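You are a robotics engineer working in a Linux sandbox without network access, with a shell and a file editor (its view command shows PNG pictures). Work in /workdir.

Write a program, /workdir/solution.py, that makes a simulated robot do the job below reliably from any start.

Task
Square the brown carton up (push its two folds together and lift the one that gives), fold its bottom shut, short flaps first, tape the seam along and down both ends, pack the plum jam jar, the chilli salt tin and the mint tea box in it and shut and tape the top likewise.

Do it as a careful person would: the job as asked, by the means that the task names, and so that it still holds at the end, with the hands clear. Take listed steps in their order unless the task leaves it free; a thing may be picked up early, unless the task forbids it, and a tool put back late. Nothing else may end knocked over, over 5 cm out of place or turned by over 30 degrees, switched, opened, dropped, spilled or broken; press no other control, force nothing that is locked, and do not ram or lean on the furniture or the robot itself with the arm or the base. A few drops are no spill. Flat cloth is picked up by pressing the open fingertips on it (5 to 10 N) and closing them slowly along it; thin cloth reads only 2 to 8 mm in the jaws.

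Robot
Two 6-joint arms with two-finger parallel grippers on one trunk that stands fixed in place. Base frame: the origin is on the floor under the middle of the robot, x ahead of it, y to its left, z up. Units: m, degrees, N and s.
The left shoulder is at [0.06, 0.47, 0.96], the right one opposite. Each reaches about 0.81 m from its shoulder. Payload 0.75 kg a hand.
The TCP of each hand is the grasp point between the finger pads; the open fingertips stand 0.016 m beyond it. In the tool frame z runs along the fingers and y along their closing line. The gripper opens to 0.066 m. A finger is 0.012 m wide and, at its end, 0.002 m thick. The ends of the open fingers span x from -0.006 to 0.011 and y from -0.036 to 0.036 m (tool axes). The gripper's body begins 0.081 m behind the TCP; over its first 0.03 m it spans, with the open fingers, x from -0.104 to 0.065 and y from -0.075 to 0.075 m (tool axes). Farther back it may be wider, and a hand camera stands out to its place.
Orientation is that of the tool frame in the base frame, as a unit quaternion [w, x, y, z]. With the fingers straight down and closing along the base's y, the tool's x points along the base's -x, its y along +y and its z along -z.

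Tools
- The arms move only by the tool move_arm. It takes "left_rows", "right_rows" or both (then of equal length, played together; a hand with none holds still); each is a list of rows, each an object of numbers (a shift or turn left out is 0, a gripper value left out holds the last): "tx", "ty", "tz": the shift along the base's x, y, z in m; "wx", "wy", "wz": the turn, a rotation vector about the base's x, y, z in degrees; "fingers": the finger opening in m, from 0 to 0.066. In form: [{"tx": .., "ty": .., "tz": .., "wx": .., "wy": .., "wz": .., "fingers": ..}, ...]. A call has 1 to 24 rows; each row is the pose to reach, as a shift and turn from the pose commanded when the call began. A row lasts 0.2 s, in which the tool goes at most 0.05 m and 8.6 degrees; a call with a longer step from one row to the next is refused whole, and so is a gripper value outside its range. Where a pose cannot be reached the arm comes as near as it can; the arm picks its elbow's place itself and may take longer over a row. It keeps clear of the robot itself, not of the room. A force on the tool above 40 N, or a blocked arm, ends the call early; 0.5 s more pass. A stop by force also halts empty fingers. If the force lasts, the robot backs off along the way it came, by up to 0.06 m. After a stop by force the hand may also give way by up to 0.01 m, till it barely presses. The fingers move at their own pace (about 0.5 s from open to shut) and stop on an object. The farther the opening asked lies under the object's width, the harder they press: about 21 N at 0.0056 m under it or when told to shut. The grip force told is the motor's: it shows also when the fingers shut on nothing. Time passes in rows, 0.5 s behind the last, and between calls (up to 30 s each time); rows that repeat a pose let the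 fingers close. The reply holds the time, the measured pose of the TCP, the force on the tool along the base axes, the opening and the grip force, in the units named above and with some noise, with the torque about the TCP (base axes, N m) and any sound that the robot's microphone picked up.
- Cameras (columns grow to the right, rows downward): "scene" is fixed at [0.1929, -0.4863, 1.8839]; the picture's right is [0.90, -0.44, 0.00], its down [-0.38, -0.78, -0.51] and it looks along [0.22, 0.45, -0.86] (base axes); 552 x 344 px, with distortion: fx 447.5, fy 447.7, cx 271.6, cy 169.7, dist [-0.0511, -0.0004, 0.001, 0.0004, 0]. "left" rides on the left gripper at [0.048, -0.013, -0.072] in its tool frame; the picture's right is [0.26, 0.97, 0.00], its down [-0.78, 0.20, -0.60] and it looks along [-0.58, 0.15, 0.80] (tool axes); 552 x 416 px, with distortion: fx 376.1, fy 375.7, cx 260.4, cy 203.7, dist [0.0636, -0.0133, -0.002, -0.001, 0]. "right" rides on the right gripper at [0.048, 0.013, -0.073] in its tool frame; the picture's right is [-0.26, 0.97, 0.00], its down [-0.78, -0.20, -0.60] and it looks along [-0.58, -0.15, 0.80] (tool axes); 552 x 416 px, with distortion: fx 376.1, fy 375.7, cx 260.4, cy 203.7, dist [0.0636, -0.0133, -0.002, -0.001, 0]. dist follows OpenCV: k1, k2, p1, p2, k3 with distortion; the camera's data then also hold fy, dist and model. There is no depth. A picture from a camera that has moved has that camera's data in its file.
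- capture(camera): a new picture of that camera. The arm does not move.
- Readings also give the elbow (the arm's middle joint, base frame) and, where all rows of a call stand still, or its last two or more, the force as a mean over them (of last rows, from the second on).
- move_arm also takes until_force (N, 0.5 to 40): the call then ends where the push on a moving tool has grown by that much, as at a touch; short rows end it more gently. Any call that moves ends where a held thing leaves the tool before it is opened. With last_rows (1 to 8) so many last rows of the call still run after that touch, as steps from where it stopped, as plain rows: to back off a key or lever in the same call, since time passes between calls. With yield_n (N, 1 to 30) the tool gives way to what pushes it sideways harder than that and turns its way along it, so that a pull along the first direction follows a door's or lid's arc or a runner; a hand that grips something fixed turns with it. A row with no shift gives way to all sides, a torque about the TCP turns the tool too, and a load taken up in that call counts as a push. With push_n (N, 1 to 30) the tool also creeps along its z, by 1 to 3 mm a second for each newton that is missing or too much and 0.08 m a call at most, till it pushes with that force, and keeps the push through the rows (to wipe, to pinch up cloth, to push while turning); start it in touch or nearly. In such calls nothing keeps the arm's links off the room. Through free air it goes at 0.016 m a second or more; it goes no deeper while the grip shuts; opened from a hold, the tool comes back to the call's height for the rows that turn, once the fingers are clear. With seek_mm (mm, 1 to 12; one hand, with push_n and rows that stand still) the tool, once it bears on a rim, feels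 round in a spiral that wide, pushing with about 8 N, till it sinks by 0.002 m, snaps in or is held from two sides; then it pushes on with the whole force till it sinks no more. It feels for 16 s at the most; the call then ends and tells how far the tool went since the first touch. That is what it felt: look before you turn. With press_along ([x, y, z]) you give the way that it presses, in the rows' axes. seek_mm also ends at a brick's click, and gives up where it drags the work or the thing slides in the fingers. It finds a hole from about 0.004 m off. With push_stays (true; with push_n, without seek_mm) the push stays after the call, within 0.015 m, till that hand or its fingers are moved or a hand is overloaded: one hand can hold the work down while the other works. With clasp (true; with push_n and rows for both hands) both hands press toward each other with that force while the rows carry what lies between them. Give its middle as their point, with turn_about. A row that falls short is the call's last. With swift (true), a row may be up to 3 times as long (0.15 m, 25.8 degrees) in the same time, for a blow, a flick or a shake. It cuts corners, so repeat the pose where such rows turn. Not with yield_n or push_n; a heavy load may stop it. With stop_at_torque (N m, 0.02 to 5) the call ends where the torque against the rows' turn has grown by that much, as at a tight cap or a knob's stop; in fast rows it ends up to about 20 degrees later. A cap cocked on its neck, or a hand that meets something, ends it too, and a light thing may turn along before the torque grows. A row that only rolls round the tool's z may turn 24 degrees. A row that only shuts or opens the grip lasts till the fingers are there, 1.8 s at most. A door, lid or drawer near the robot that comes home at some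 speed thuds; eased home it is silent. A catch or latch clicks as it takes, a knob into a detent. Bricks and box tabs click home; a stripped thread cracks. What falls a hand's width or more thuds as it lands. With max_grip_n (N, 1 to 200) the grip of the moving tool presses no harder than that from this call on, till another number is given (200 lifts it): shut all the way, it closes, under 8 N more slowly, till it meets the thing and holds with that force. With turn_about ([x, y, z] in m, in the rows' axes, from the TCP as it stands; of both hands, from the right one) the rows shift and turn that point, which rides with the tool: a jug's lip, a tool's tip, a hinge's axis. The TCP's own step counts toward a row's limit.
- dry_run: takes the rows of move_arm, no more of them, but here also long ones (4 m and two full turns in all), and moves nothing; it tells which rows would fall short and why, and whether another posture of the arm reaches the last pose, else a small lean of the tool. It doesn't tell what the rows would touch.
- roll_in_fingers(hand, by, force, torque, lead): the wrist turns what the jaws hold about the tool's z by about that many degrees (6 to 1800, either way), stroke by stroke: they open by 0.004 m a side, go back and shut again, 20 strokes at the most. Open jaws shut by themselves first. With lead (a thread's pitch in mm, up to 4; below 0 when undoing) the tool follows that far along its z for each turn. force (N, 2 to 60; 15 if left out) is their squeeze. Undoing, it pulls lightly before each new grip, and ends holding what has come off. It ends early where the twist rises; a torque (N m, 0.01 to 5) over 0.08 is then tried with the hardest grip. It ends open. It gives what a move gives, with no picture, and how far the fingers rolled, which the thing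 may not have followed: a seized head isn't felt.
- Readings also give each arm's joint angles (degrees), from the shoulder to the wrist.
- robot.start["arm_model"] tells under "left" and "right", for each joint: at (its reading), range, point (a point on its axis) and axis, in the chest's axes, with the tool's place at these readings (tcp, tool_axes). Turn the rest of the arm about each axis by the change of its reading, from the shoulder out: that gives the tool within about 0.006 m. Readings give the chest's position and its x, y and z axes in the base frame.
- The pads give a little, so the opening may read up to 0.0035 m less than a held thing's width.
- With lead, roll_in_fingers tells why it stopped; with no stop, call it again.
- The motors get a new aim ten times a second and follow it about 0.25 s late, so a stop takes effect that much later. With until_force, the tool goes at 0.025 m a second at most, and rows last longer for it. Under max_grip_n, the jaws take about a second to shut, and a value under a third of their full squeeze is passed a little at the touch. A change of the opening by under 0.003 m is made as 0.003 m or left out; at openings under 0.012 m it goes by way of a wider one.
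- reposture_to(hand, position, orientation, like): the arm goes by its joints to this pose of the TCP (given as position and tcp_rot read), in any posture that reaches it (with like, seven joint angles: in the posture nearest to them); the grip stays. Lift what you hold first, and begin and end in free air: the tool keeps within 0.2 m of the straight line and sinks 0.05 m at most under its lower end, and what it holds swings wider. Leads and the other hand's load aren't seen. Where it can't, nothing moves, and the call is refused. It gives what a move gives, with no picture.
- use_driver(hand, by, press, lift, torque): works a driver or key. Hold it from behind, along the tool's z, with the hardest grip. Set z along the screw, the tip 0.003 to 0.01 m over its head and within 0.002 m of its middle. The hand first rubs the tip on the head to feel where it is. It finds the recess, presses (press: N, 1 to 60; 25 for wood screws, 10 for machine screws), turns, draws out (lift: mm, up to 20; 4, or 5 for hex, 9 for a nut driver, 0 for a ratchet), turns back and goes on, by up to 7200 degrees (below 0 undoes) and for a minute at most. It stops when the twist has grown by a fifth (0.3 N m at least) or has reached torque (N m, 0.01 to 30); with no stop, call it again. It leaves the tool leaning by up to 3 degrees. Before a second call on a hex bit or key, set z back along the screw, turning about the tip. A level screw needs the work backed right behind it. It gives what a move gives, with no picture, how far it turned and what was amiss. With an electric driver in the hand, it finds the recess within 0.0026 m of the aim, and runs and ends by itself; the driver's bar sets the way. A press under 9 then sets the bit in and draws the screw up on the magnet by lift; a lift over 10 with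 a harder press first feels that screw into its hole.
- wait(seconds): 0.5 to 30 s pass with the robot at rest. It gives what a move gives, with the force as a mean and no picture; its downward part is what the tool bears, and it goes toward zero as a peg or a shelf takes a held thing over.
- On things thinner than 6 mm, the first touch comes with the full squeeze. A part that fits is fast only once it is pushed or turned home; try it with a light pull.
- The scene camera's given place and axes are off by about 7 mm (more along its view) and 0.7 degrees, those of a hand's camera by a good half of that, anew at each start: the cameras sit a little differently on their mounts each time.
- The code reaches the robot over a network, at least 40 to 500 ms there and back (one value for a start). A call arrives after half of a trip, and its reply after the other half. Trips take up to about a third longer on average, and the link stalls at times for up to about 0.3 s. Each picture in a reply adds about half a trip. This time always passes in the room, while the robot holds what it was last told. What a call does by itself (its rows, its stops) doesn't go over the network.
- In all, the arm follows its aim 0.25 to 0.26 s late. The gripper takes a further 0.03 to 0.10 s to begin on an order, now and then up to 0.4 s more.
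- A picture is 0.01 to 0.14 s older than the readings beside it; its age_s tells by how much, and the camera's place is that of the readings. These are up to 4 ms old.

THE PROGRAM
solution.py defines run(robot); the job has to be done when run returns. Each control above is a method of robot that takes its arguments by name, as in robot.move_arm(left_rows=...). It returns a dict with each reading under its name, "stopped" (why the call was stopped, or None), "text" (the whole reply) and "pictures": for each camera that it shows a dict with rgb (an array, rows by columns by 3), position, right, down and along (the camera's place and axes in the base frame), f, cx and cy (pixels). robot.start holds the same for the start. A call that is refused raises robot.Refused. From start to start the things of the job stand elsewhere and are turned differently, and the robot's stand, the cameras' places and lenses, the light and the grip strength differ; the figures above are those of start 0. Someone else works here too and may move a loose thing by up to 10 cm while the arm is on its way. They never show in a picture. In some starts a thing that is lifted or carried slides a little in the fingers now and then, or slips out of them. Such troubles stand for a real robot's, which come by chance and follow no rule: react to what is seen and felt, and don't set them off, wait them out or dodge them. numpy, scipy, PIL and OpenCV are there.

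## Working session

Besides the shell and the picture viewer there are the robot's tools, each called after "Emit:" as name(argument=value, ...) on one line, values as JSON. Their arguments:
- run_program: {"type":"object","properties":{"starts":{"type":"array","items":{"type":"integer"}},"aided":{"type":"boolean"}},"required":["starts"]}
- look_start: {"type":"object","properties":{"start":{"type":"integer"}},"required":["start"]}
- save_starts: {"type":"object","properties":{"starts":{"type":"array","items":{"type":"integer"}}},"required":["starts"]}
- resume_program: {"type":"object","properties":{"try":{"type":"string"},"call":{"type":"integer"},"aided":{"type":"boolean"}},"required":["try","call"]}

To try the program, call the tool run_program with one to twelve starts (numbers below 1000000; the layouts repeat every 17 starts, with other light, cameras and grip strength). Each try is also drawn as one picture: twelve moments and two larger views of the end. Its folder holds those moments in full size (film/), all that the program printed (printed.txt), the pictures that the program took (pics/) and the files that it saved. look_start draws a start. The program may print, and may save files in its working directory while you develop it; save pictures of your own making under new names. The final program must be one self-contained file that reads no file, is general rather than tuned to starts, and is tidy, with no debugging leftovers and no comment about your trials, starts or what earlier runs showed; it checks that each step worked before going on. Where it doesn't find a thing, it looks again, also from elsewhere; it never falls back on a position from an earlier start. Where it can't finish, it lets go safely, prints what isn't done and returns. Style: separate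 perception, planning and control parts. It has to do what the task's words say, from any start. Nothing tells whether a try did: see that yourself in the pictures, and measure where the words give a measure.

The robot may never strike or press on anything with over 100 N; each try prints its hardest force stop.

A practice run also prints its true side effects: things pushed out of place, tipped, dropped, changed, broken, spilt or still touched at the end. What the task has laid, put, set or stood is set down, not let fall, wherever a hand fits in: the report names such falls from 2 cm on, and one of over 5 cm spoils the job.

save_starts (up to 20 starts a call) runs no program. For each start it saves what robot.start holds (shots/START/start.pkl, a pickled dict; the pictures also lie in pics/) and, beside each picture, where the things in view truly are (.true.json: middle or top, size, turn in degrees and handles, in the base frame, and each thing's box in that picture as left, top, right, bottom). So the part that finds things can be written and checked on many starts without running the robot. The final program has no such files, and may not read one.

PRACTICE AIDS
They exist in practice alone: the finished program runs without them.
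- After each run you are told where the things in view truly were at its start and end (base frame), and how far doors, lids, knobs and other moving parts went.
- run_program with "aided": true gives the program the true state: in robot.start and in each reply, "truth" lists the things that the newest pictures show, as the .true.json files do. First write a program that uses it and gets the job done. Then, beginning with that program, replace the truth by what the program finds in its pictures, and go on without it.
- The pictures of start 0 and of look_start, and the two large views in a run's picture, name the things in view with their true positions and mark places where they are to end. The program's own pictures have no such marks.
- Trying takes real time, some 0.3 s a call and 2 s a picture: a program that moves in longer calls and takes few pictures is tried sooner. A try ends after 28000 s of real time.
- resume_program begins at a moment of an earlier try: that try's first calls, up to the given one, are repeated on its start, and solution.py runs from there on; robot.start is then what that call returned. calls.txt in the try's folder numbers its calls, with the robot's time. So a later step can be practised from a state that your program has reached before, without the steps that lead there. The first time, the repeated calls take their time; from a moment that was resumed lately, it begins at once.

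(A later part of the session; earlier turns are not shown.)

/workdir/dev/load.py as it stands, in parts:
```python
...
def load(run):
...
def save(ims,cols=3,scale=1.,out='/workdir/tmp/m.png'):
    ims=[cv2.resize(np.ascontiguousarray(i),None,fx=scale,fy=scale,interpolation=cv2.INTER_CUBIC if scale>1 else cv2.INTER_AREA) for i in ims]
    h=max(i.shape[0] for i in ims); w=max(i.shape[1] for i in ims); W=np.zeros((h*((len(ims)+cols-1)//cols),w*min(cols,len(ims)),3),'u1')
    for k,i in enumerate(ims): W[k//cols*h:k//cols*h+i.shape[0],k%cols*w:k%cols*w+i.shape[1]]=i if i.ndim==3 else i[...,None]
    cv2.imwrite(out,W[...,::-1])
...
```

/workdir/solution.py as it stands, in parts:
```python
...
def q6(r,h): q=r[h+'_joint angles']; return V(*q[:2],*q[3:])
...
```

View /workdir/tmp/m.png

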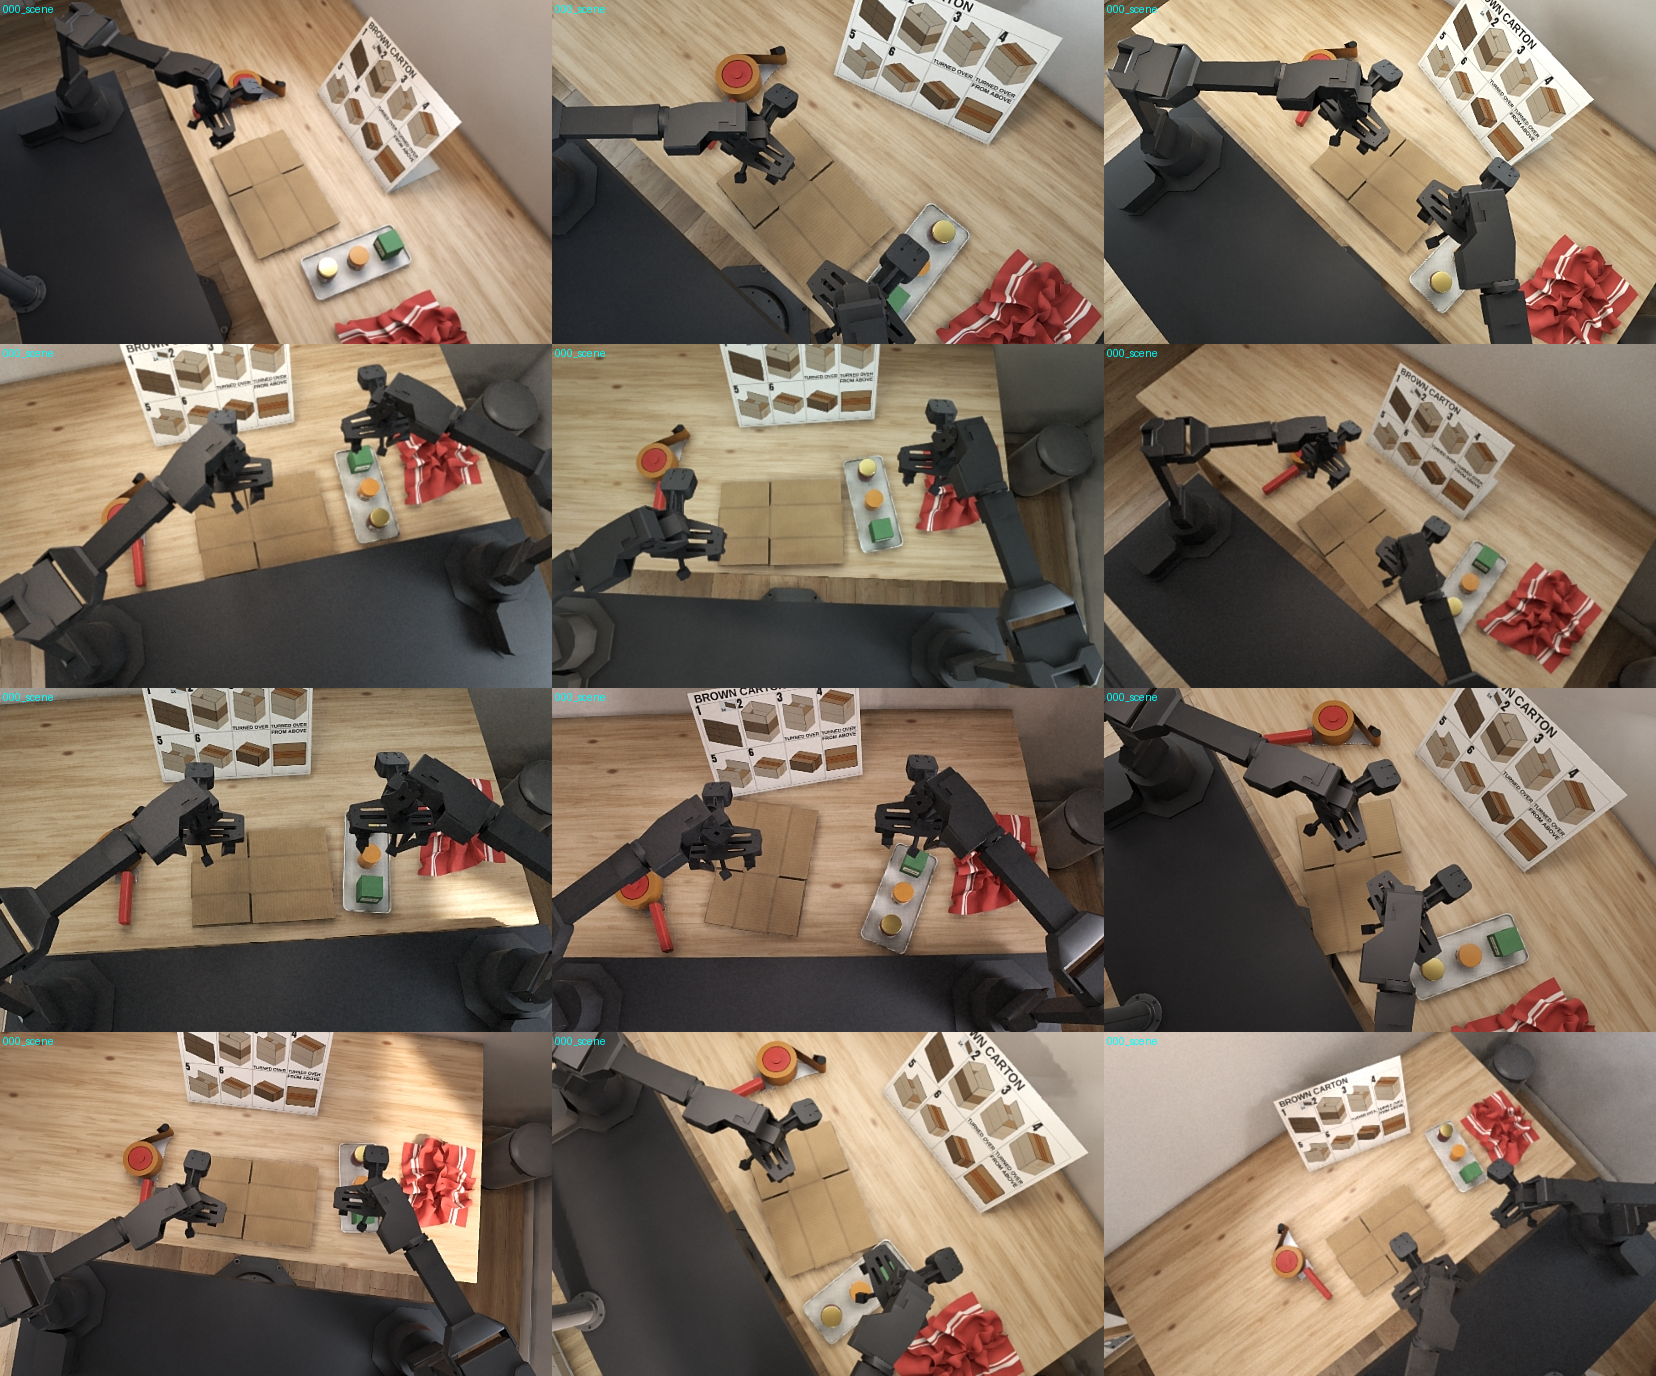

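```bash
cd /workdir; for r in 038 039 040 041 042 043 044 045; do d=$(ls -d runs/${r}_*|head -1); echo "=== $d $(sed -n '/^@guarded/,$p' $d/solution.py | grep -o "Bot(robot.*" | head -1) $(tail -1 $d/calls.txt | cut -c1-60)"; done; for r in 038 044 045; do d=$(ls -d runs/${r}_*|head -1); echo "=== $d"; sed -n '/^@guarded/,$p' $d/solution.py; cut -c1-220 $d/printed.txt | head -24; done; cut -c1-250 runs/037*/printed.txt
```

```text
=== runs/038_start9 Bot(robot,DQ9,'037_start9'); b.f={L:0,R:0} 105 206.0 s move_arm
=== runs/039_start9 Bot(robot,DQ9,'038_start9'); b.f={L:0,R:.04} 119 224.1 s capture
=== runs/040_start9 Bot(robot,DQ9,'039_start9'); b.f={L:0,R:.04} 126 237.1 s capture
=== runs/041_start9 Bot(robot,DQ9,'038_start9'); b.f={L:0,R:.04} 137 257.4 s capture
=== runs/042_start9 Bot(robot,DQ9,'037_start9'); b.f={L:0,R:0} 113 211.0 s capture
=== runs/043_start9 Bot(robot,DQ9,'042_start9'); b.f={L:0,R:.04} 154 268.9 s capture
=== runs/044_start9 Bot(robot,DQ9,'042_start9'); b.f={L:0,R:.04} 153 268.9 s capture
=== runs/045_start9 Bot(robot,DQ9,'044_start9'); b.f={L:0,R:.04} 180 318.8 s capture
=== runs/038_start9
@guarded
def run(robot,S):
    b=S['b']=Bot(robot,DQ9,'037_start9'); b.f={L:0,R:0}
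    c=V(.357,.027,.9145); A=Rz(-47.3); W=lambda *a:c+A@V(*a); s=A[:,1]
    b.obst=panels(c-.0505*Z,A@Ry(90),fl=dict(lb=90,rb=90,fb=53,bb=50))+things(b)
    RH=A@Ry(62)@DOWN; bar=lambda n,l,z,f=.04:(W(n,l,z)-RH@V(-.003,0,.016),RH,f)
    b.go2((b.goal(L)[0]+A@V(-.06,0,.05),None,0),(b.goal(R)[0]+A@V(.05,0,.05),None,0))
    b.go(L,V(.30,.33,1.0),DOWN); b.obst=b.obst[:12]; pickgun(b,True)
    b.go(R,*bar(-.025,.03,.07)); b.settle(R); b.obst=panels(c-.0505*Z,A@Ry(90),fl=dict(lb=90,rb=90,fb=90,bb=90))
    b.go(R,*bar(-.02,.03,0),speed=.01,F={R:-9*Z}); b.cap(); b.show('hold',R); print(flaps(b),'|',flaps(b,'top'),b.carton())
    def G(pts,**k): gunpath(b,[(W(0,l,z),lam) for l,z,lam in pts],s,**k)
    b.by(L,V(0,0,.12)); jgo(b,L,*GT(W(-.05,-.15,.06),gunR(s,0))); G([(-.15,.02,0),(-.135,-.045,0)]); b.settle(L)
    def tell(t): b.cap(); b.cap(L); b.show(t,L); print('    ',flaps(b),b.carton()); news(b)
    G([(-.1205,-.045,0)],speed=.005,F={L:5*s}); tell('wall')
    G([(-.1205,0,0)],speed=.008,F={L:5*s}); tell('edge')
    G([(-.1085-.012*np.cos(a),.012*np.sin(a),0) for a in (.5,1,1.57)]+[(-.06,.012,0)],speed=.008,F={L:-9*Z}); tell('top')
    b.by(R,A@V(0,0,.02)); b.by(R,V(0.03,-.15,.02))
    G([(.03,.012,0),(.09,.012,0)],speed=.012,F={L:-9*Z}); tell('far'); b.cap(R)
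hold t=177 | r tip[0.368 0.06  0.917] e[ 4 -3  0] F[-2 -1 12] 
b:87 f:90 l:90 r:92 | b:2 f:1 r:-0 C[0.311, 0.084, 0.864] yaw -137.0 tilt 90 wall [87.4]
wall t=194 | l tip[ 0.258 -0.084  1.055] e[6 4 2] F[-1 -8 -3] 
     b:87 f:90 l:90 r:92 C[0.312, 0.085, 0.864] yaw -137.0 tilt 90 wall [87.4]
    [('red tape gun', {'centre': [0.235, -0.089, 1.012], 'size': [0.307, 0.125, 0.058], 'yaw': 179.0, 'tilt': 90, 'foot_top_z': [0.858, 1.165], 'handles': [[0.248, -0.077, 1.105]]})]
edge t=197 | l tip[ 0.26  -0.083  1.099] e[8 5 1] F[-2 -1 -5] 
     b:87 f:90 l:90 r:92 C[0.312, 0.085, 0.864] yaw -137.0 tilt 90 wall [87.4]
    [('red tape gun', {'centre': [0.237, -0.088, 1.057], 'size': [0.307, 0.125, 0.058], 'yaw': -134.0, 'tilt': 90, 'foot_top_z': [0.903, 1.211], 'handles': [[0.25, -0.076, 1.15]]})]
top t=201 | l tip[ 0.276 -0.054  1.091] e[-20  -7 -18] F[-2 -8 -3] 
     b:87 f:90 l:90 r:92 C[0.312, 0.085, 0.864] yaw -137.0 tilt 90 wall [87.4]
    [('red tape gun', {'centre': [0.245, -0.062, 1.051], 'size': [0.307, 0.125, 0.058], 'yaw': -158.0, 'tilt': 86, 'foot_top_z': [0.888, 1.214], 'handles': [[0.273, -0.044, 1.14]]})]
['solution.py", line 177, in run', 'solution.py", line 306, in run', ' "solution.py", line 299, in G', 'tion.py", line 196, in gunpath', 'olution.py", line 107, in path'] <run_path>.Unreach: left [0.3893 0.0554 1.1202] [
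=== runs/044_start9
@guarded
def run(robot,S):
    b=S['b']=Bot(robot,DQ9,'042_start9'); b.f={L:0,R:.04}
    c=V(.3725,.0315,.9145); A=Rz(-45); W=lambda *a:c+A@V(*a); s=A[:,1]
    RH=A@Ry(62)@DOWN; bar=lambda n,l,z,f=.04:(W(n,l,z)-RH@V(-.003,0,.016),RH,f)
    b.obst=panels(c-.0505*Z,A@Ry(90),fl=dict(lb=90,rb=90,fb=90,bb=90))
    def G(pts,**k): gunpath(b,[(W(0,l,z),lam) for l,z,lam in pts],s,**k)
    def tell(t): b.cap(); print(t,b.last['t'],gunstate(b,c,A),flaps(b),b.truth['brown carton']['centre'])
    G([(-.1205,.012,0)],speed=.005,F={L:3*s}); tell('corner')
    G([(-.115,.022,0),(-.100,.022,0)],speed=.005); tell('over')
    G([(-.100,.012,0)],speed=.005,F={L:-8*Z}); tell('down')
    G([(-.08,.012,0)],speed=.006,F={L:-10*Z}); tell('top')
    G([(-.045,.012,0)],speed=.006,F={L:-10*Z}); tell('top')
    b.by(R,V(0,0,.01)); b.by(R,V(0,-.03,.05),speed=.012); tell('free')
    b.by(R,V(.0,-.14,0)); b.cap(R)
    G([(.0,.012,8)],speed=.008,F={L:-10*Z}); tell('top')
    G([(.05,.012,20)],speed=.008,F={L:-10*Z}); tell('top')
    G([(.095,.012,35)],speed=.008,F={L:-10*Z}); tell('top')
    b.go(R,*bar(-.02,-.05,.05)); b.cap(R); b.go(R,*bar(-.02,-.05,0),speed=.01,F={R:-12*Z}); tell('hold')
    G([(.105,.012,40)],speed=.005,F={L:-10*Z}); tell('end')
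    G([(.11,.016,45)],speed=.005); G([(.127,.012,52),(.127,-.008,60)],speed=.005,turn=3); tell('over')
    G([(.1205,-.008,60)],speed=.005,F={L:-7*s}); tell('press')
    G([(.1205,-.05,60)],speed=.008,F={L:-7*s}); tell('wall')
    for l in (.15,.18,.21):
        G([(l,-.05,60)],speed=.008); tell('away')
corner 213.1 roller [-112.   14.] n 5/3 lean 0 F [-5.  4. -8.] w 22.0 b:87 f:90 l:90 r:92 [0.32, 0.088, 0.864]
over 215.9 roller [-106.   19.] n 1/1 lean 1 F [ 7. -4. -1.] w 22.0 b:87 f:90 l:90 r:92 [0.32, 0.088, 0.864]
down 218.1 roller [-103.   11.] n -2/-1 lean 0 F [ 5. -3.  5.] w 21.8 b:90 f:90 l:90 r:92 [0.32, 0.088, 0.864]
top 220.5 roller [-88.  11.] n -5/-4 lean 0 F [ 5. -3.  6.] w 21.8 b:90 f:90 l:90 r:92 [0.32, 0.088, 0.864]
   ! 223.3 ['heard: rip']
top 223.3 roller [-53.  11.] n -4/-4 lean 0 F [ 3. -3.  6.] w 21.8 b:90 f:90 l:90 r:92 [0.32, 0.088, 0.864]
free 227.3 roller [-54.  11.] n -4/-4 lean 1 F [ 4. -3.  6.] w 21.8 b:90 f:90 l:90 r:92 [0.32, 0.088, 0.864]
   ! 233.3 ['heard: rip, rip']
top 233.3 roller [-10.  11.] n -4/-2 lean 9 F [ 3. -2.  6.] w 21.8 b:90 f:90 r:92 [0.32, 0.088, 0.864]
   ! 237.3 ['heard: rip']
top 237.3 roller [32. 11.] n -2/0 lean 23 F [-3. -1.  5.] w 22.0 b:90 f:90 l:90 r:92 [0.32, 0.088, 0.864]
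   ! 241.5 ['heard: rip, rip']
top 241.5 roller [79. 11.] n -1/1 lean 38 F [-3. -3.  1.] w 22.0 b:90 f:90 l:90 r:92 [0.32, 0.088, 0.864]
hold 246.5 roller [78. 11.] n -1/1 lean 38 F [-3. -2.  0.] w 22.0 b:90 f:90 l:90 r:92 [0.32, 0.088, 0.864]
end 249.3 roller [88. 12.] n -0/1 lean 43 F [-4. -3.  0.] w 22.0 b:90 f:90 l:90 r:92 [0.32, 0.088, 0.864]
over 256.4 roller [115.   5.] n 4/2 lean 62 F [-4. -3. -5.] w 21.8 b:90 f:90 l:90 r:92 [0.32, 0.088, 0.864]
   ! 258.4 ['heard: rip']
press 258.4 roller [114.   6.] n 3/3 lean 60 F [ 5.  9. -2.] w 22.0 b:90 f:90 l:90 r:92 [0.32, 0.088, 0.864]
wall 261.2 roller [116.   2.] n 3/5 lean 66 F [ 2. 12. 10.] w 22.1 b:90 f:90 l:90 r:92 [0.316, 0.091, 0.864]
away 263.6 roller [147. -36.] n 0/8 lean 61 F [-5. -5. -4.] w 22.0 b:90 f:90 l:90 r:92 [0.318, 0.09, 0.864]
away 266.0 roller [175. -37.] n -1/8 lean 60 F [-5. -6. -5.] w 22.0 b:90 f:90 l:90 r:92 [0.318, 0.09, 0.864]
   ! 268.4 ['heard: snap']
away 268.4 roller [205. -37.] n -1/8 lean 60 F [-5. -7. -4.] w 22.0 b:90 f:90 l:90 r:92 [0.318, 0.09, 0.864]
=== runs/045_start9
@guarded
def run(robot,S):
    b=S['b']=Bot(robot,DQ9,'044_start9'); b.f={L:0,R:.04}
    c=V(.3725,.0315,.9145); A=Rz(-45); W=lambda *a:c+A@V(*a); s=A[:,1]
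    b.obst=panels(c-.0505*Z,A@Ry(90),fl=dict(lb=90,rb=90,fb=90,bb=90))
    def G(pts,**k): gunpath(b,[(W(0,l,z),lam) for l,z,lam in pts],s,**k)
    def tell(t): b.cap(); print(t,b.last['t'],gunstate(b,c,A),'read',rollerread(b,c,A),b.truth['brown carton']['centre'])
    G([(.128,.012,45)],speed=.005,F={L:-8*Z}); tell('end')
    G([(.138,.004,52),(.138,-.010,62)],speed=.005,turn=3); tell('over'); b.settle(L); tell('settled')
    G([(.1205,-.010,62)],speed=.005,F={L:-5*s}); tell('press')
    G([(.1205,-.052,62)],speed=.006,F={L:-5*s}); tell('wall')
    G([(.15,-.052,62)],speed=.008)
    for k in range(1,6): G([(.15+k*.01,-.052+k*.018,62-4*k)],speed=.008); tell('away')
    b.obst=[]; b.by(L,V(-.04,.04,.04))
    b.by(R,V(0,0,.05)); b.by(R,V(0,-.15,0),f=.066)
    putgun(b,(.456,.35,.769),0)
    b.place(L,*view(L,W(0,.107,-.02),V(-.25,-.6,-.65),.25)); b.cap(L)
    b.place(R,*view(R,W(0,-.107,-.01),V(.35,.7,-.6),.24)); b.cap(R)
   ! 251.9 ['heard: rip']
end 251.9 roller [126.  -2.] n -1/0 lean 44 F [-4. -2. -6.] w 21.8 read [ -8. 129.  -1.] [0.32, 0.088, 0.864]
over 257.1 roller [129.   6.] n 6/4 lean 63 F [-4. -3. -4.] w 21.8 read [  5. 134.   5.] [0.32, 0.088, 0.864]
settled 260.0 roller [133. -11.] n 3/2 lean 62 F [ 5.  4. -4.] w 21.8 read [ -1. 137. -10.] [0.32, 0.088, 0.864]
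   ! 262.4 ['heard: rip']
press 262.4 roller [119. -19.] n 1/1 lean 60 F [ 5.  8. -4.] w 22.1 read [ -4. 118. -12.] [0.319, 0.087, 0.864]
wall 265.4 roller [120. -60.] n 0/1 lean 59 F [ 1.  4. -3.] w 22.3 read [ -5. 117. -51.] [0.319, 0.087, 0.864]
away 269.5 roller [162. -45.] n 2/1 lean 56 F [ 1.  0. -5.] w 22.3 read [ -3. 160. -37.] [0.319, 0.087, 0.864]
away 271.9 roller [175. -25.] n 3/1 lean 51 F [ 2.  3. -5.] w 22.3 read [ -2. 171. -19.] [0.319, 0.087, 0.864]
away 274.3 roller [187. -11.] n 2/2 lean 46 F [ 3.  4. -5.] w 22.3 read [ -2. 181.  -2.] [0.319, 0.087, 0.864]
away 276.7 roller [197.   9.] n 2/1 lean 43 F [ 0. -1. -7.] w 22.3 read [ -2. 192.  16.] [0.319, 0.087, 0.864]
   ! 279.3 ['heard: snap']
away 279.3 roller [209.  29.] n 2/1 lean 39 F [-6. -5. -8.] w 22.3 read [ -2. 203.  37.] [0.319, 0.087, 0.864]
gun {'name': 'red tape gun', 'centre': [0.455, 0.348, 0.769], 'size': [0.307, 0.125, 0.058], 'yaw': 0.0, 'tilt': 0, 'foot_top_z': [0.74, 0.798], 'handles': [[0.361, 0.332, 0.769]]}
gun {'name': 'red tape gun', 'centre': [0.455, 0.348, 0.769], 'size': [0.307, 0.125, 0.058], 'yaw': 0.0, 'tilt': 0, 'foot_top_z': [0.74, 0.798], 'handles': [[0.361, 0.332, 0.769]]}
free t=104 C[0.311, 0.09, 0.864] yaw -140.0 tilt 90 wall [90.5] bb:0 bt:0 fb:0 ft:1 lb:0 lt:0 rb:1 rt:0
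[0.443, 0.099, 0.864] [0.278, -0.037, 0.864]
b:0 f:0 l:147 r:154
b:0 f:0 l:88 r:93 | b:1 f:0 r:0 C[0.31, 0.087, 0.864] yaw -140.0 tilt 90 wall [89.7]
long t=142 | l tip[0.347 0.041 0.92 ] e[-3  0  2] F[-3  2  8] | r tip[0.39  0.005 0.919] e[ 20 -13   2] F[ 3 -3  6] 
b:86 f:90 l:90 r:93 | b:-2 f:4 r:0 C[0.309, 0.083, 0.864] yaw -137.0 tilt 90 wall [87.8]
b:50 f:53 l:90 r:93 | b:-1 f:2 r:0 C[0.307, 0.086, 0.864] yaw -137.0 tilt 90 wall [87.4]
{'inside': None, 'front bottom flap': [0.328, 0.064, 0.935], 'back bottom flap': [0.387, -0.009, 0.937], 'left bottom flap': [0.406, 0.076, 0.908], 'right bottom flap': [0.308, -0.02, 0.906], 'back wall': [0.407, -0.031, 0.864], 'right wall': [0.279,
```

```bash
cd /workdir; for r in 042; do d=$(ls -d runs/${r}_*|head -1); echo "=== $d"; sed -n '/^@guarded/,$p' $d/solution.py; cut -c1-220 $d/printed.txt | head -24; done; for r in 032 052 057 059 060; do echo == $r;  cut -c1-230 runs/${r}*/printed.txt|head -22; done
```

```text
=== runs/042_start9
@guarded
def run(robot,S):
    b=S['b']=Bot(robot,DQ9,'037_start9'); b.f={L:0,R:0}
    c=V(.357,.027,.9145); A=Rz(-47.3); W=lambda *a:c+A@V(*a); s=A[:,1]
    b.obst=panels(c-.0505*Z,A@Ry(90),fl=dict(lb=90,rb=90,fb=53,bb=50))+things(b)
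    RH=A@Ry(62)@DOWN; bar=lambda n,l,z,f=.04:(W(n,l,z)-RH@V(-.003,0,.016),RH,f)
    b.go2((b.goal(L)[0]+A@V(-.06,0,.05),None,0),(b.goal(R)[0]+A@V(.05,0,.05),None,0))
    b.go(L,V(.30,.33,1.0),DOWN); b.obst=b.obst[:12]; pickgun(b,False); inhand(b); b.cap(L)
    b.go(R,*bar(-.025,.03,.07)); b.settle(R); b.obst=panels(c-.0505*Z,A@Ry(90),fl=dict(lb=90,rb=90,fb=90,bb=90))
    b.go(R,*bar(-.02,.03,0),speed=.01,F={R:-9*Z})
    def G(pts,**k): gunpath(b,[(W(0,l,z),lam) for l,z,lam in pts],s,**k)
    def tell(t): b.cap(); print(t,b.last['t'],gunstate(b,c,A),flaps(b),b.truth['brown carton']['centre'])
    b.by(L,V(-.04,0,.12)); jgo(b,L,*GT(W(-.05,-.15,.06),gunR(s,0))); G([(-.15,.02,0),(-.14,-.045,0)]); b.settle(L); inhand(b); b.cap(L); tell('before')
    for f in (3,5,7,9,12): G([(-.1205,-.045,0)],speed=.005,F={L:f*s}); tell('wall%d'%f)
    G([(-.1205,-.005,0)],speed=.008,F={L:12*s}); tell('edge')
inhand [-0.1979  0.0362 -0.0063] rel 51.6 yaw 0.7
inhand [-0.1992  0.0313 -0.0047] rel 51.0 yaw 0.0
before 196.7 roller [-146.  -46.] n 1/1 lean 0 F [ 1. -1. -2.] w 21.8 b:87 f:90 l:90 r:92 [0.311, 0.084, 0.864]
wall3 200.6 roller [-120.  -44.] n 2/1 lean 0 F [ 6. -5. -2.] w 21.8 b:87 f:90 l:90 r:92 [0.311, 0.084, 0.864]
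wall5 202.4 roller [-121.  -44.] n 3/1 lean 1 F [ 5. -7. -2.] w 22.0 b:87 f:90 l:90 r:92 [0.311, 0.084, 0.864]
wall7 204.2 roller [-119.  -44.] n 3/2 lean 2 F [ 5. -6. -4.] w 22.1 b:87 f:90 l:90 r:92 [0.311, 0.084, 0.864]
   ! 205.9 ['heard: rip']
wall9 205.9 roller [-119.  -46.] n 6/4 lean 4 F [ 5. -7. -2.] w 22.9 b:87 f:90 l:90 r:92 [0.311, 0.084, 0.864]
wall12 207.9 roller [-110.  -46.] n 10/8 lean 5 F [ 7. -8. -2.] w 23.2 b:87 f:90 l:90 r:92 [0.319, 0.088, 0.864]
   ! 210.5 ['heard: rip']
edge 210.5 roller [-105.    1.] n 11/7 lean 4 F [-5. -2. -4.] w 23.2 b:87 f:90 l:90 r:92 [0.32, 0.088, 0.864]
== 032
C[0.47, 0.053, 0.742] yaw -90.0 tilt 0 wall [2.0]
pin t=24 | l tip[0.351 0.063 0.744] e[-1  0 -1] F[-2  2  8] C[0.474, 0.052, 0.742] yaw -91.0 tilt 0 wall [2.0] bb:0 bt:0 fb:-0 ft:0 lb:0 lt:0
under t=26 | l tip[0.352 0.063 0.744] e[-1  0 -1] F[-2  2  9] | r tip[ 0.427 -0.177  0.75 ] e[-3  1  1] F[-3 -6  3] C[0.475, 0.053, 0.742] yaw -91.0 tilt 0 wall [2.0]
a8 t=28 | l tip[0.352 0.063 0.744] e[-1  0 -1] F[-3  3  8] | r tip[ 0.427 -0.176  0.764] e[-2  1 -1] F[ 1 -3 -2] C[0.475, 0.053, 0.742] yaw -91.0 tilt 0 wall [7.3]
a15 t=30 | l tip[0.352 0.063 0.744] e[-1  0 -1] F[-3  3 10] | r tip[ 0.428 -0.173  0.782] e[-2  0 -2] F[ 0 -3 -3] C[0.475, 0.053, 0.742] yaw -91.0 tilt 0 wall [14.2]
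a30 t=34 | l tip[0.352 0.063 0.744] e[ 0  0 -1] F[-3  3  9] | r tip[ 0.428 -0.16   0.818] e[-1 -1 -2] F[ 1 -3 -3] C[0.475, 0.054, 0.742] yaw -91.0 tilt 0 wall [28.8]
a60 t=38 | l tip[0.353 0.064 0.744] e[ 0  1 -1] F[-3  3  9] | r tip[ 0.431 -0.104  0.875] e[ 1 -2  1] F[ 1 -2 -1] C[0.476, 0.055, 0.742] yaw -90.0 tilt 0 wall [59.7]
a90 t=42 | l tip[0.353 0.064 0.744] e[ 0  1 -1] F[-2  2 10] | r tip[ 0.431 -0.036  0.895] e[ 1 -2  0] F[-2 -3  0] C[0.476, 0.055, 0.742] yaw -90.0 tilt 0 wall [89.7]
over t=61 | l tip[0.353 0.064 0.744] e[ 1  1 -1] F[-1  2  9] | r tip[0.432 0.054 0.854] e[ 2 -4 -3] F[-3 -4  2] C[0.476, 0.055, 0.742] yaw -90.0 tilt 0 wall [135.0]
off t=66 C[0.475, 0.057, 0.742] yaw -91.0 tilt 0 wall [135.0]
rel t=72 | r tip[ 0.429 -0.081  0.93 ] e[-1  0  0] F[ 3  2 -2] C[0.474, 0.062, 0.742] yaw -92.0 tilt 0 wall [92.5]
== 052
moved [(array([0.438, 0.122, 0.85 ]), 8, [0.426, 0.122, 0.865]), (array([ 0.277, -0.039,  0.851]), -9, [0.282, -0.036, 0.864])] ] yaw -132.0 tilt 90 wall [87.5] [23. 55. 60. 54. 95. 58.]
(0, 10) [(array([0.434, 0.12 , 0.873]), 8, [0.425, 0.122, 0.889]), (array([ 0.275, -0.039,  0.874]), -5, [0.28, -0.036, 0.887])] ] yaw -132.0 tilt 90 wall [87.5] [ 21.  62.  55.  70. 106.  58.]
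(90, 0) [(array([0.419, 0.128, 0.899]), 4, [0.405, 0.13, 0.888]), (array([ 0.312, -0.069,  0.899]), -5, [0.306, -0.059, 0.898])] 6] yaw -118.0 tilt 3 wall [87.5] [ 18.  50.  85.  83.  97. -45.]
(180, -6) [(array([0.419, 0.129, 0.849]), 6, [0.428, 0.118, 0.834]), (array([ 0.314, -0.069,  0.849]), -5, [0.321, -0.067, 0.834])] ] yaw -120.0 tilt 90 wall [87.5] [  19.   53.   83.   79.   92. -137.]
(180, -10) [(array([0.444, 0.126, 0.825]), 2, [0.453, 0.114, 0.809]), (array([ 0.301, -0.046,  0.825]), -8, [0.309, -0.044, 0.81])] ] yaw -132.0 tilt 90 wall [87.5] [  19.   66.   57.   70.  101. -127.]
(180, -12) [(array([0.445, 0.126, 0.807]), 4, [0.453, 0.113, 0.792]), (array([ 0.301, -0.045,  0.807]), -6, [0.309, -0.044, 0.792])] ] yaw -133.0 tilt 90 wall [87.5] [  19.   68.   56.   68.  100. -128.]
(180, -30) [(array([0.464, 0.15 , 0.937]), -1, [0.453, 0.113, 0.79]), (array([ 0.279, -0.073,  0.939]), 0, [0.308, -0.044, 0.79])] ] yaw -133.0 tilt 90 wall [87.5] [  18.   48.   56.   55.  101. -113.]
{'inside': None, 'left top flap': [0.453, 0.113, 0.872], 'right top flap': [0.309, -0.044, 0.872], 'left wall': [0.453, 0.113, 0.79], 'right wall': [0.308, -0.044, 0.79], 'back top flap': [0.322, 0.084, 0.876], 'front top flap': [
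== 057
down b:-21 f:-24 l:105 r:100 C[0.43, -0.006, 0.79] yaw -132.0 til [array([-1., -2.,  4.]), array([-1., -1.,  4.])] [array([12., 52., 39.]), array([  9., -24.,  44.])]
U b:-21 f:-24 l:110 r:102 C[0.43, -0.006, 0.79] yaw -132.0 til [array([ 4., -1.,  2.]), array([-0.,  2., 10.])] [array([-5., 62., 37.]), array([23., 10., 20.])]
left off b:-21 f:-24 l:110 r:102 C[0.43, -0.006, 0.79] yaw -132.0 til [array([ 1.,  0., -2.]), array([-1.,  2.,  8.])] [array([ -5., 135., 139.]), array([23., 10., 20.])]
long30 b:26 f:-24 l:110 r:102 C[0.43, -0.006, 0.79] yaw -132.0 til [array([-7.,  0.,  2.]), array([-0.,  1.,  7.])] [array([-56.,  15., 102.]), array([23., 10., 20.])]
long75 b:66 f:-24 l:110 r:102 C[0.43, -0.006, 0.79] yaw -132.0 til [array([-4., -1.,  9.]), array([-1.,  2.,  6.])] [array([-38.,  19.,  71.]), array([23., 10., 20.])]
right off b:90 f:-24 l:90 r:90 C[0.437, -0.014, 0.79] yaw -130.0 ti [array([-8.,  3., 13.]), array([-1.,  5.,  0.])] [array([-24.,  12.,  55.]), array([ 77., -33., 142.])]
both b:90 f:80 l:90 r:90 C[0.438, -0.014, 0.79] yaw -129.0 ti [array([-9.,  2., 12.]), array([  8., -13.,  24.])] [array([-23.,  12.,  55.]), array([-11., -11.,  51.])]
released b:65 f:48 l:89 r:89 C[0.438, -0.014, 0.79] yaw -129.0 ti [array([ 3.,  0., -1.]), array([-2., -2.,  0.])] [array([-52.,  11., 101.]), array([ -3., -12.,  82.])]
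== 059
60 b:90 f:42 l:90 r:90 C[0.438, -0.014, 0.79] yaw -129.0 ti [array([-7.,  4., 10.]), array([ 4., -2.,  7.])] [array([-34.,  14.,   4.]), array([ 41., -10.,  42.])]
bar b:90 f:89 l:90 r:90 C[0.438, -0.015, 0.79] yaw -129.0 ti [array([-7.,  2., 10.]), array([ 5., -5., 13.])] [array([-33.,  15.,   4.]), array([ -7., -14.,   1.])]
inhand [-0.1983  0.0365 -0.0066] rel 51.6 yaw 0.2
[0.376  0.0325 0.841 ] [  0.       0.     -39.4968]
inhand [-0.1991  0.0316 -0.0052] rel 51.3 yaw 0.1
before 618.6 roller [-145.  -50.] n 1/1 lean 0 F [ 6. -4. -5.] w 21.8 read [   1. -145.  -49.] b:90 f:89 l:90 r:90 [0.438, -0.014]
   ! 621.8 ['heard: rip']
wall 621.8 roller [-122.  -48.] n 1/1 lean 2 F [ 5. -8. -3.] w 23.0 read [   5. -104.  -44.] b:90 f:89 l:90 r:90 [0.438, -0.014]
edge 624.8 roller [-121.  -10.] n 1/1 lean 3 F [ 0. -4. -7.] w 23.0 read [   4. -101.   -4.] b:90 f:89 l:90 r:90 [0.438, -0.014]
   ! 627.0 ['heard: rip']
corner 628.9 roller [-117.    4.] n -6/-5 lean 1 F [ 5. -6. -3.] w 21.8 read [  -7. -114.    7.] b:90 f:89 l:90 r:90 [0.438, -0.014]
   ! 630.9 ['heard: rip']
top 630.9 roller [-116.    2.] n -10/-7 lean 2 F [ 5. -7.  0.] w 22.0 read [ -13. -113.    6.] b:90 f:89 l:90 r:90 [0.438, -0.014]
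top 644.9 roller [86. -5.] n -7/-3 lean 21 F [-5. -3. -5.] w 22.0 read [-12.  92.  -4.] b:90 f:89 l:90 r:90 [0.568, 0.137]
end 658.2 roller [101.  -6.] n -6/-2 lean 40 F [-4. -4. -4.] w 22.0 read [-10. 107.  -6.] b:90 f:89 r:90 [0.578, 0.147]
over 664.2 roller [99. 10.] n 3/5 lean 59 F [-3. -2. -3.] w 21.8 read [  1. 103.  12.] b:90 f:89 l:90 r:90 [0.578, 0.147]
   ! 667.6 ['heard: snap']
wall 667.6 roller [ 82. -21.] n 6/8 lean 62 F [-0. -0.  3.] w 21.8 read [  4.  86. -20.] b:90 f:89 r:90 [0.578, 0.147]
cut45 670.0 roller [ 82. -31.] n 6/7 lean 51 F [ 3.  0. -2.] w 22.0 read [  7.  90. -32.] b:90 f:89 r:90 [0.578, 0.147]
cut36 672.4 roller [ 81. -38.] n 5/5 lean 43 F [ 4.  2. -4.] w 22.0 read [  6.  90. -39.] b:90 f:89 r:90 [0.578, 0.147]
cut28 674.5 roller [ 86. -47.] n 4/3 lean 33 F [ 5. -0. -4.] w 22.0 read [  3.  91. -44.] b:90 f:89 r:90 [0.578, 0.147]
cut20 676.7 roller [ 89. -54.] n 2/3 lean 25 F [ 6.  2. -6.] w 21.8 read [  1.  94. -51.] b:90 f:89 r:90 [0.578, 0.147]
== 060
corner roller [-86.  11.] n 5/2 lean -1 F [ 6. -4. -2.] w 21.8 read [  6. -82.  22.] b:90 f:89 [0.438, -0.014]
   ! 633.1 ['heard: rip']
top roller [-80.  10.] n 1/-4 lean -1 F [ 4. -4.  6.] w 21.8 read [  0. -83.  20.] b:90 f:90 [0.438, -0.014]
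   ! 642.8 ['heard: rip, rip, rip']
top roller [ 9. 11.] n 1/-4 lean 8 F [ 3. -2.  7.] w 21.8 read [ 2. 10. 21.] b:90 f:90 [0.438, -0.014]
   ! 647.6 ['heard: rip, rip, rip']
top roller [77. 11.] n 2/-1 lean 23 F [-2. -2.  8.] w 22.1 read [ 3. 90. 17.] b:90 f:90 [0.438, -0.014]
   ! 659.3 ['heard: rip']
end roller [92. 11.] n 0/-1 lean 45 F [-3. -3.  3.] w 22.7 read [  0. 114.   9.] b:90 f:90 [0.438, -0.014]
corner roller [128. -11.] n 1/-1 lean 49 F [-4. -3. -3.] w 22.0 read [ -1. 136.  -3.] b:90 f:90 [0.438, -0.013]
over roller [123. -21.] n 3/-1 lean 53 F [-0. -0. -3.] w 22.0 read [  2. 130. -12.] b:90 f:90 [0.439, -0.012]
   ! 669.1 ['heard: rip']
   ! 671.5 ['heard: rip, snap, rip']
wall roller [127. -68.] n 1/0 lean 50 F [ 1.  6. -2.] w 23.9 read [  3. 117. -41.] b:90 f:90 [0.44, -0.011]
   ! 673.9 ['heard: snap']
cut45 roller [130. -67.] n 4/2 lean 40 F [ 4.  5. -6.] w 23.9 read [  7. 115. -42.] b:90 f:90 [0.441, -0.01]
away roller [165. -72.] n 3/2 lean 24 F [ 5.  1. -6.] w 23.9 read [  5. 145. -53.] b:90 f:90 [0.441, -0.01]
up roller [172.  20.] n 5/-2 lean 26 F [-0.  1. -6.] w 22.9 read [  3. 163.  36.] b:90 f:90 [0.441, -0.01]
```

```bash
cd /workdir; tail -25 runs/011*/solution.py; python3 - <<'E'
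exec(open('/workdir/dev/load.py').read())
L,views=load('011')
vs=[v for v in views if v['cam']=='left'][:16:2]+[v for v in views if v['cam']=='right'][:16:2]
save([v['rgb'][::-1,::-1] for v in vs],4,.7)
for v in views[1:]:
    if v['cam']!='scene': print(v['cam'][0],q6(v['r'],v['cam']).round(),end='; ')
E
```

```text
    b=Bot(robot); rng=np.random.default_rng(1)
    for h in SIDE:
        s=SIDE[h]; b.place(h,V(.33,.33*s,1.0),DOWN,ik(h,V(.33,.33*s,1.0),DOWN))
    b.show('home'); print(b.last['text'][-300:]); b.cap()
    for h in SIDE:
        s=SIDE[h]; n=0; qp=q6(b.last,h)
        while n<16:
            R=rv(V(rng.uniform(-50,15)*s,rng.uniform(-30,35),0))@Rz(rng.uniform(-100,40)*s)@DOWN
            along=R@V(-.58,.15*s,.8)
            if along[2]>-.5: continue
            tgt=V(rng.uniform(.36,.46),rng.uniform(-.08,.1),.75); p=tgt-along*rng.uniform(.25,.36)-R@V(.048,-.013*s,-.072)
            q=ik(h,p,R)
            if q is None or p[2]<.88 or p[0]<.25 or (q<QLO+10).any() or (q>QHI-10).any() or q[4]<20 or np.abs(q-qp).max()>100: continue
            b.go(h,p,R); b.cap(h); n+=1; qp=q
        b.go(h,V(.36,.2*s,.95),DOWN)
        for p,R in ((V(.42,.03*s+.03,.752),Rx(-20*s)@DOWN),(V(.36,.06*s,.752),Rx(-35*s)@Rz(-90*s)@DOWN)):
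            b.go(h,tip(p+V(0,0,.04),R),R,0); b.go(h,tip(p+V(0,0,.01),R),R,speed=.01)
            for i in range(12):
                b.go(h,b.cmd[h][0]+V(0,0,-.003))
                if b.force(h)[2]>14: break
            p0=b.cmd[h][0]
            for d,w in (((.004,0,0),(0,0,3)),((-.004,0,0),(0,0,-3)),((0,.004,0),(0,0,0)),((0,-.004,0),(0,0,0))): b.go(h,p0+V(*d),rv(w)@R)
            b.go(h,p0+V(0,0,.1),R,.066)
        b.go(h,V(.33,.33*s,1.0),DOWN)
    b.save()
l [ 40.  16. 100.  53.  55.  31.]; l [ 38.  29.  71.  18.  99. -22.]; l [ 24.  18. 102.  55.  67.  26.]; l [46. 27. 71. 12. 90.  6.]; l [ 48.  51.  36.  26. 101.  53.]; l [ 49.   1. 132.  32.  23.   2.]; l [ 34.  36.  76.  26.  78. -32.]; l [ 64.  54.  28. -10. 110.   2.]; l [ 56.   1. 115.  20.  40.  74.]; l [ 77.  29.  89. -32.  69.  34.]; l [44. 36. 72. 23. 84. 27.]; l [32. 26. 83. 32. 80. 10.]; l [54. 32. 66.  9. 71. 86.]; l [ 67.  14. 109. -11.  44.  12.]; l [ 57.  52.  42. -12.  89. -40.]; l [ 47.  37.  70.  -7.  79. -40.]; r [ 36.  38.  61.  13.  86. -60.]; r [ 32.  12.  99.  13.  81. -49.]; r [ 32.  47.  53.  23. 104. -19.]; r [ 45.  10. 117.  41.  42.  -6.]; r [ 63.  21. 100. -10.  46.  25.]; r [ 50.   8. 105.  33.  52.  44.]; r [62. 27. 87. 11. 54. 34.]; r [61. 35. 66. -1. 90.  4.]; r [ 26.  17.  97.  10.  66. -72.]; r [ 60.  45.  51. -10.  95.   2.]; r [64. 34. 80.  6. 44. 97.]; r [55. 19. 96.  3. 61. 12.]; r [49. 55. 35. 29. 91. 40.]; r [ 38.  29.  86.  17.  65. -50.]; r [64. 17. 91. -6. 80.  2.]; r [ 50.  12. 102.  -5.  62. -35.]; 
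```

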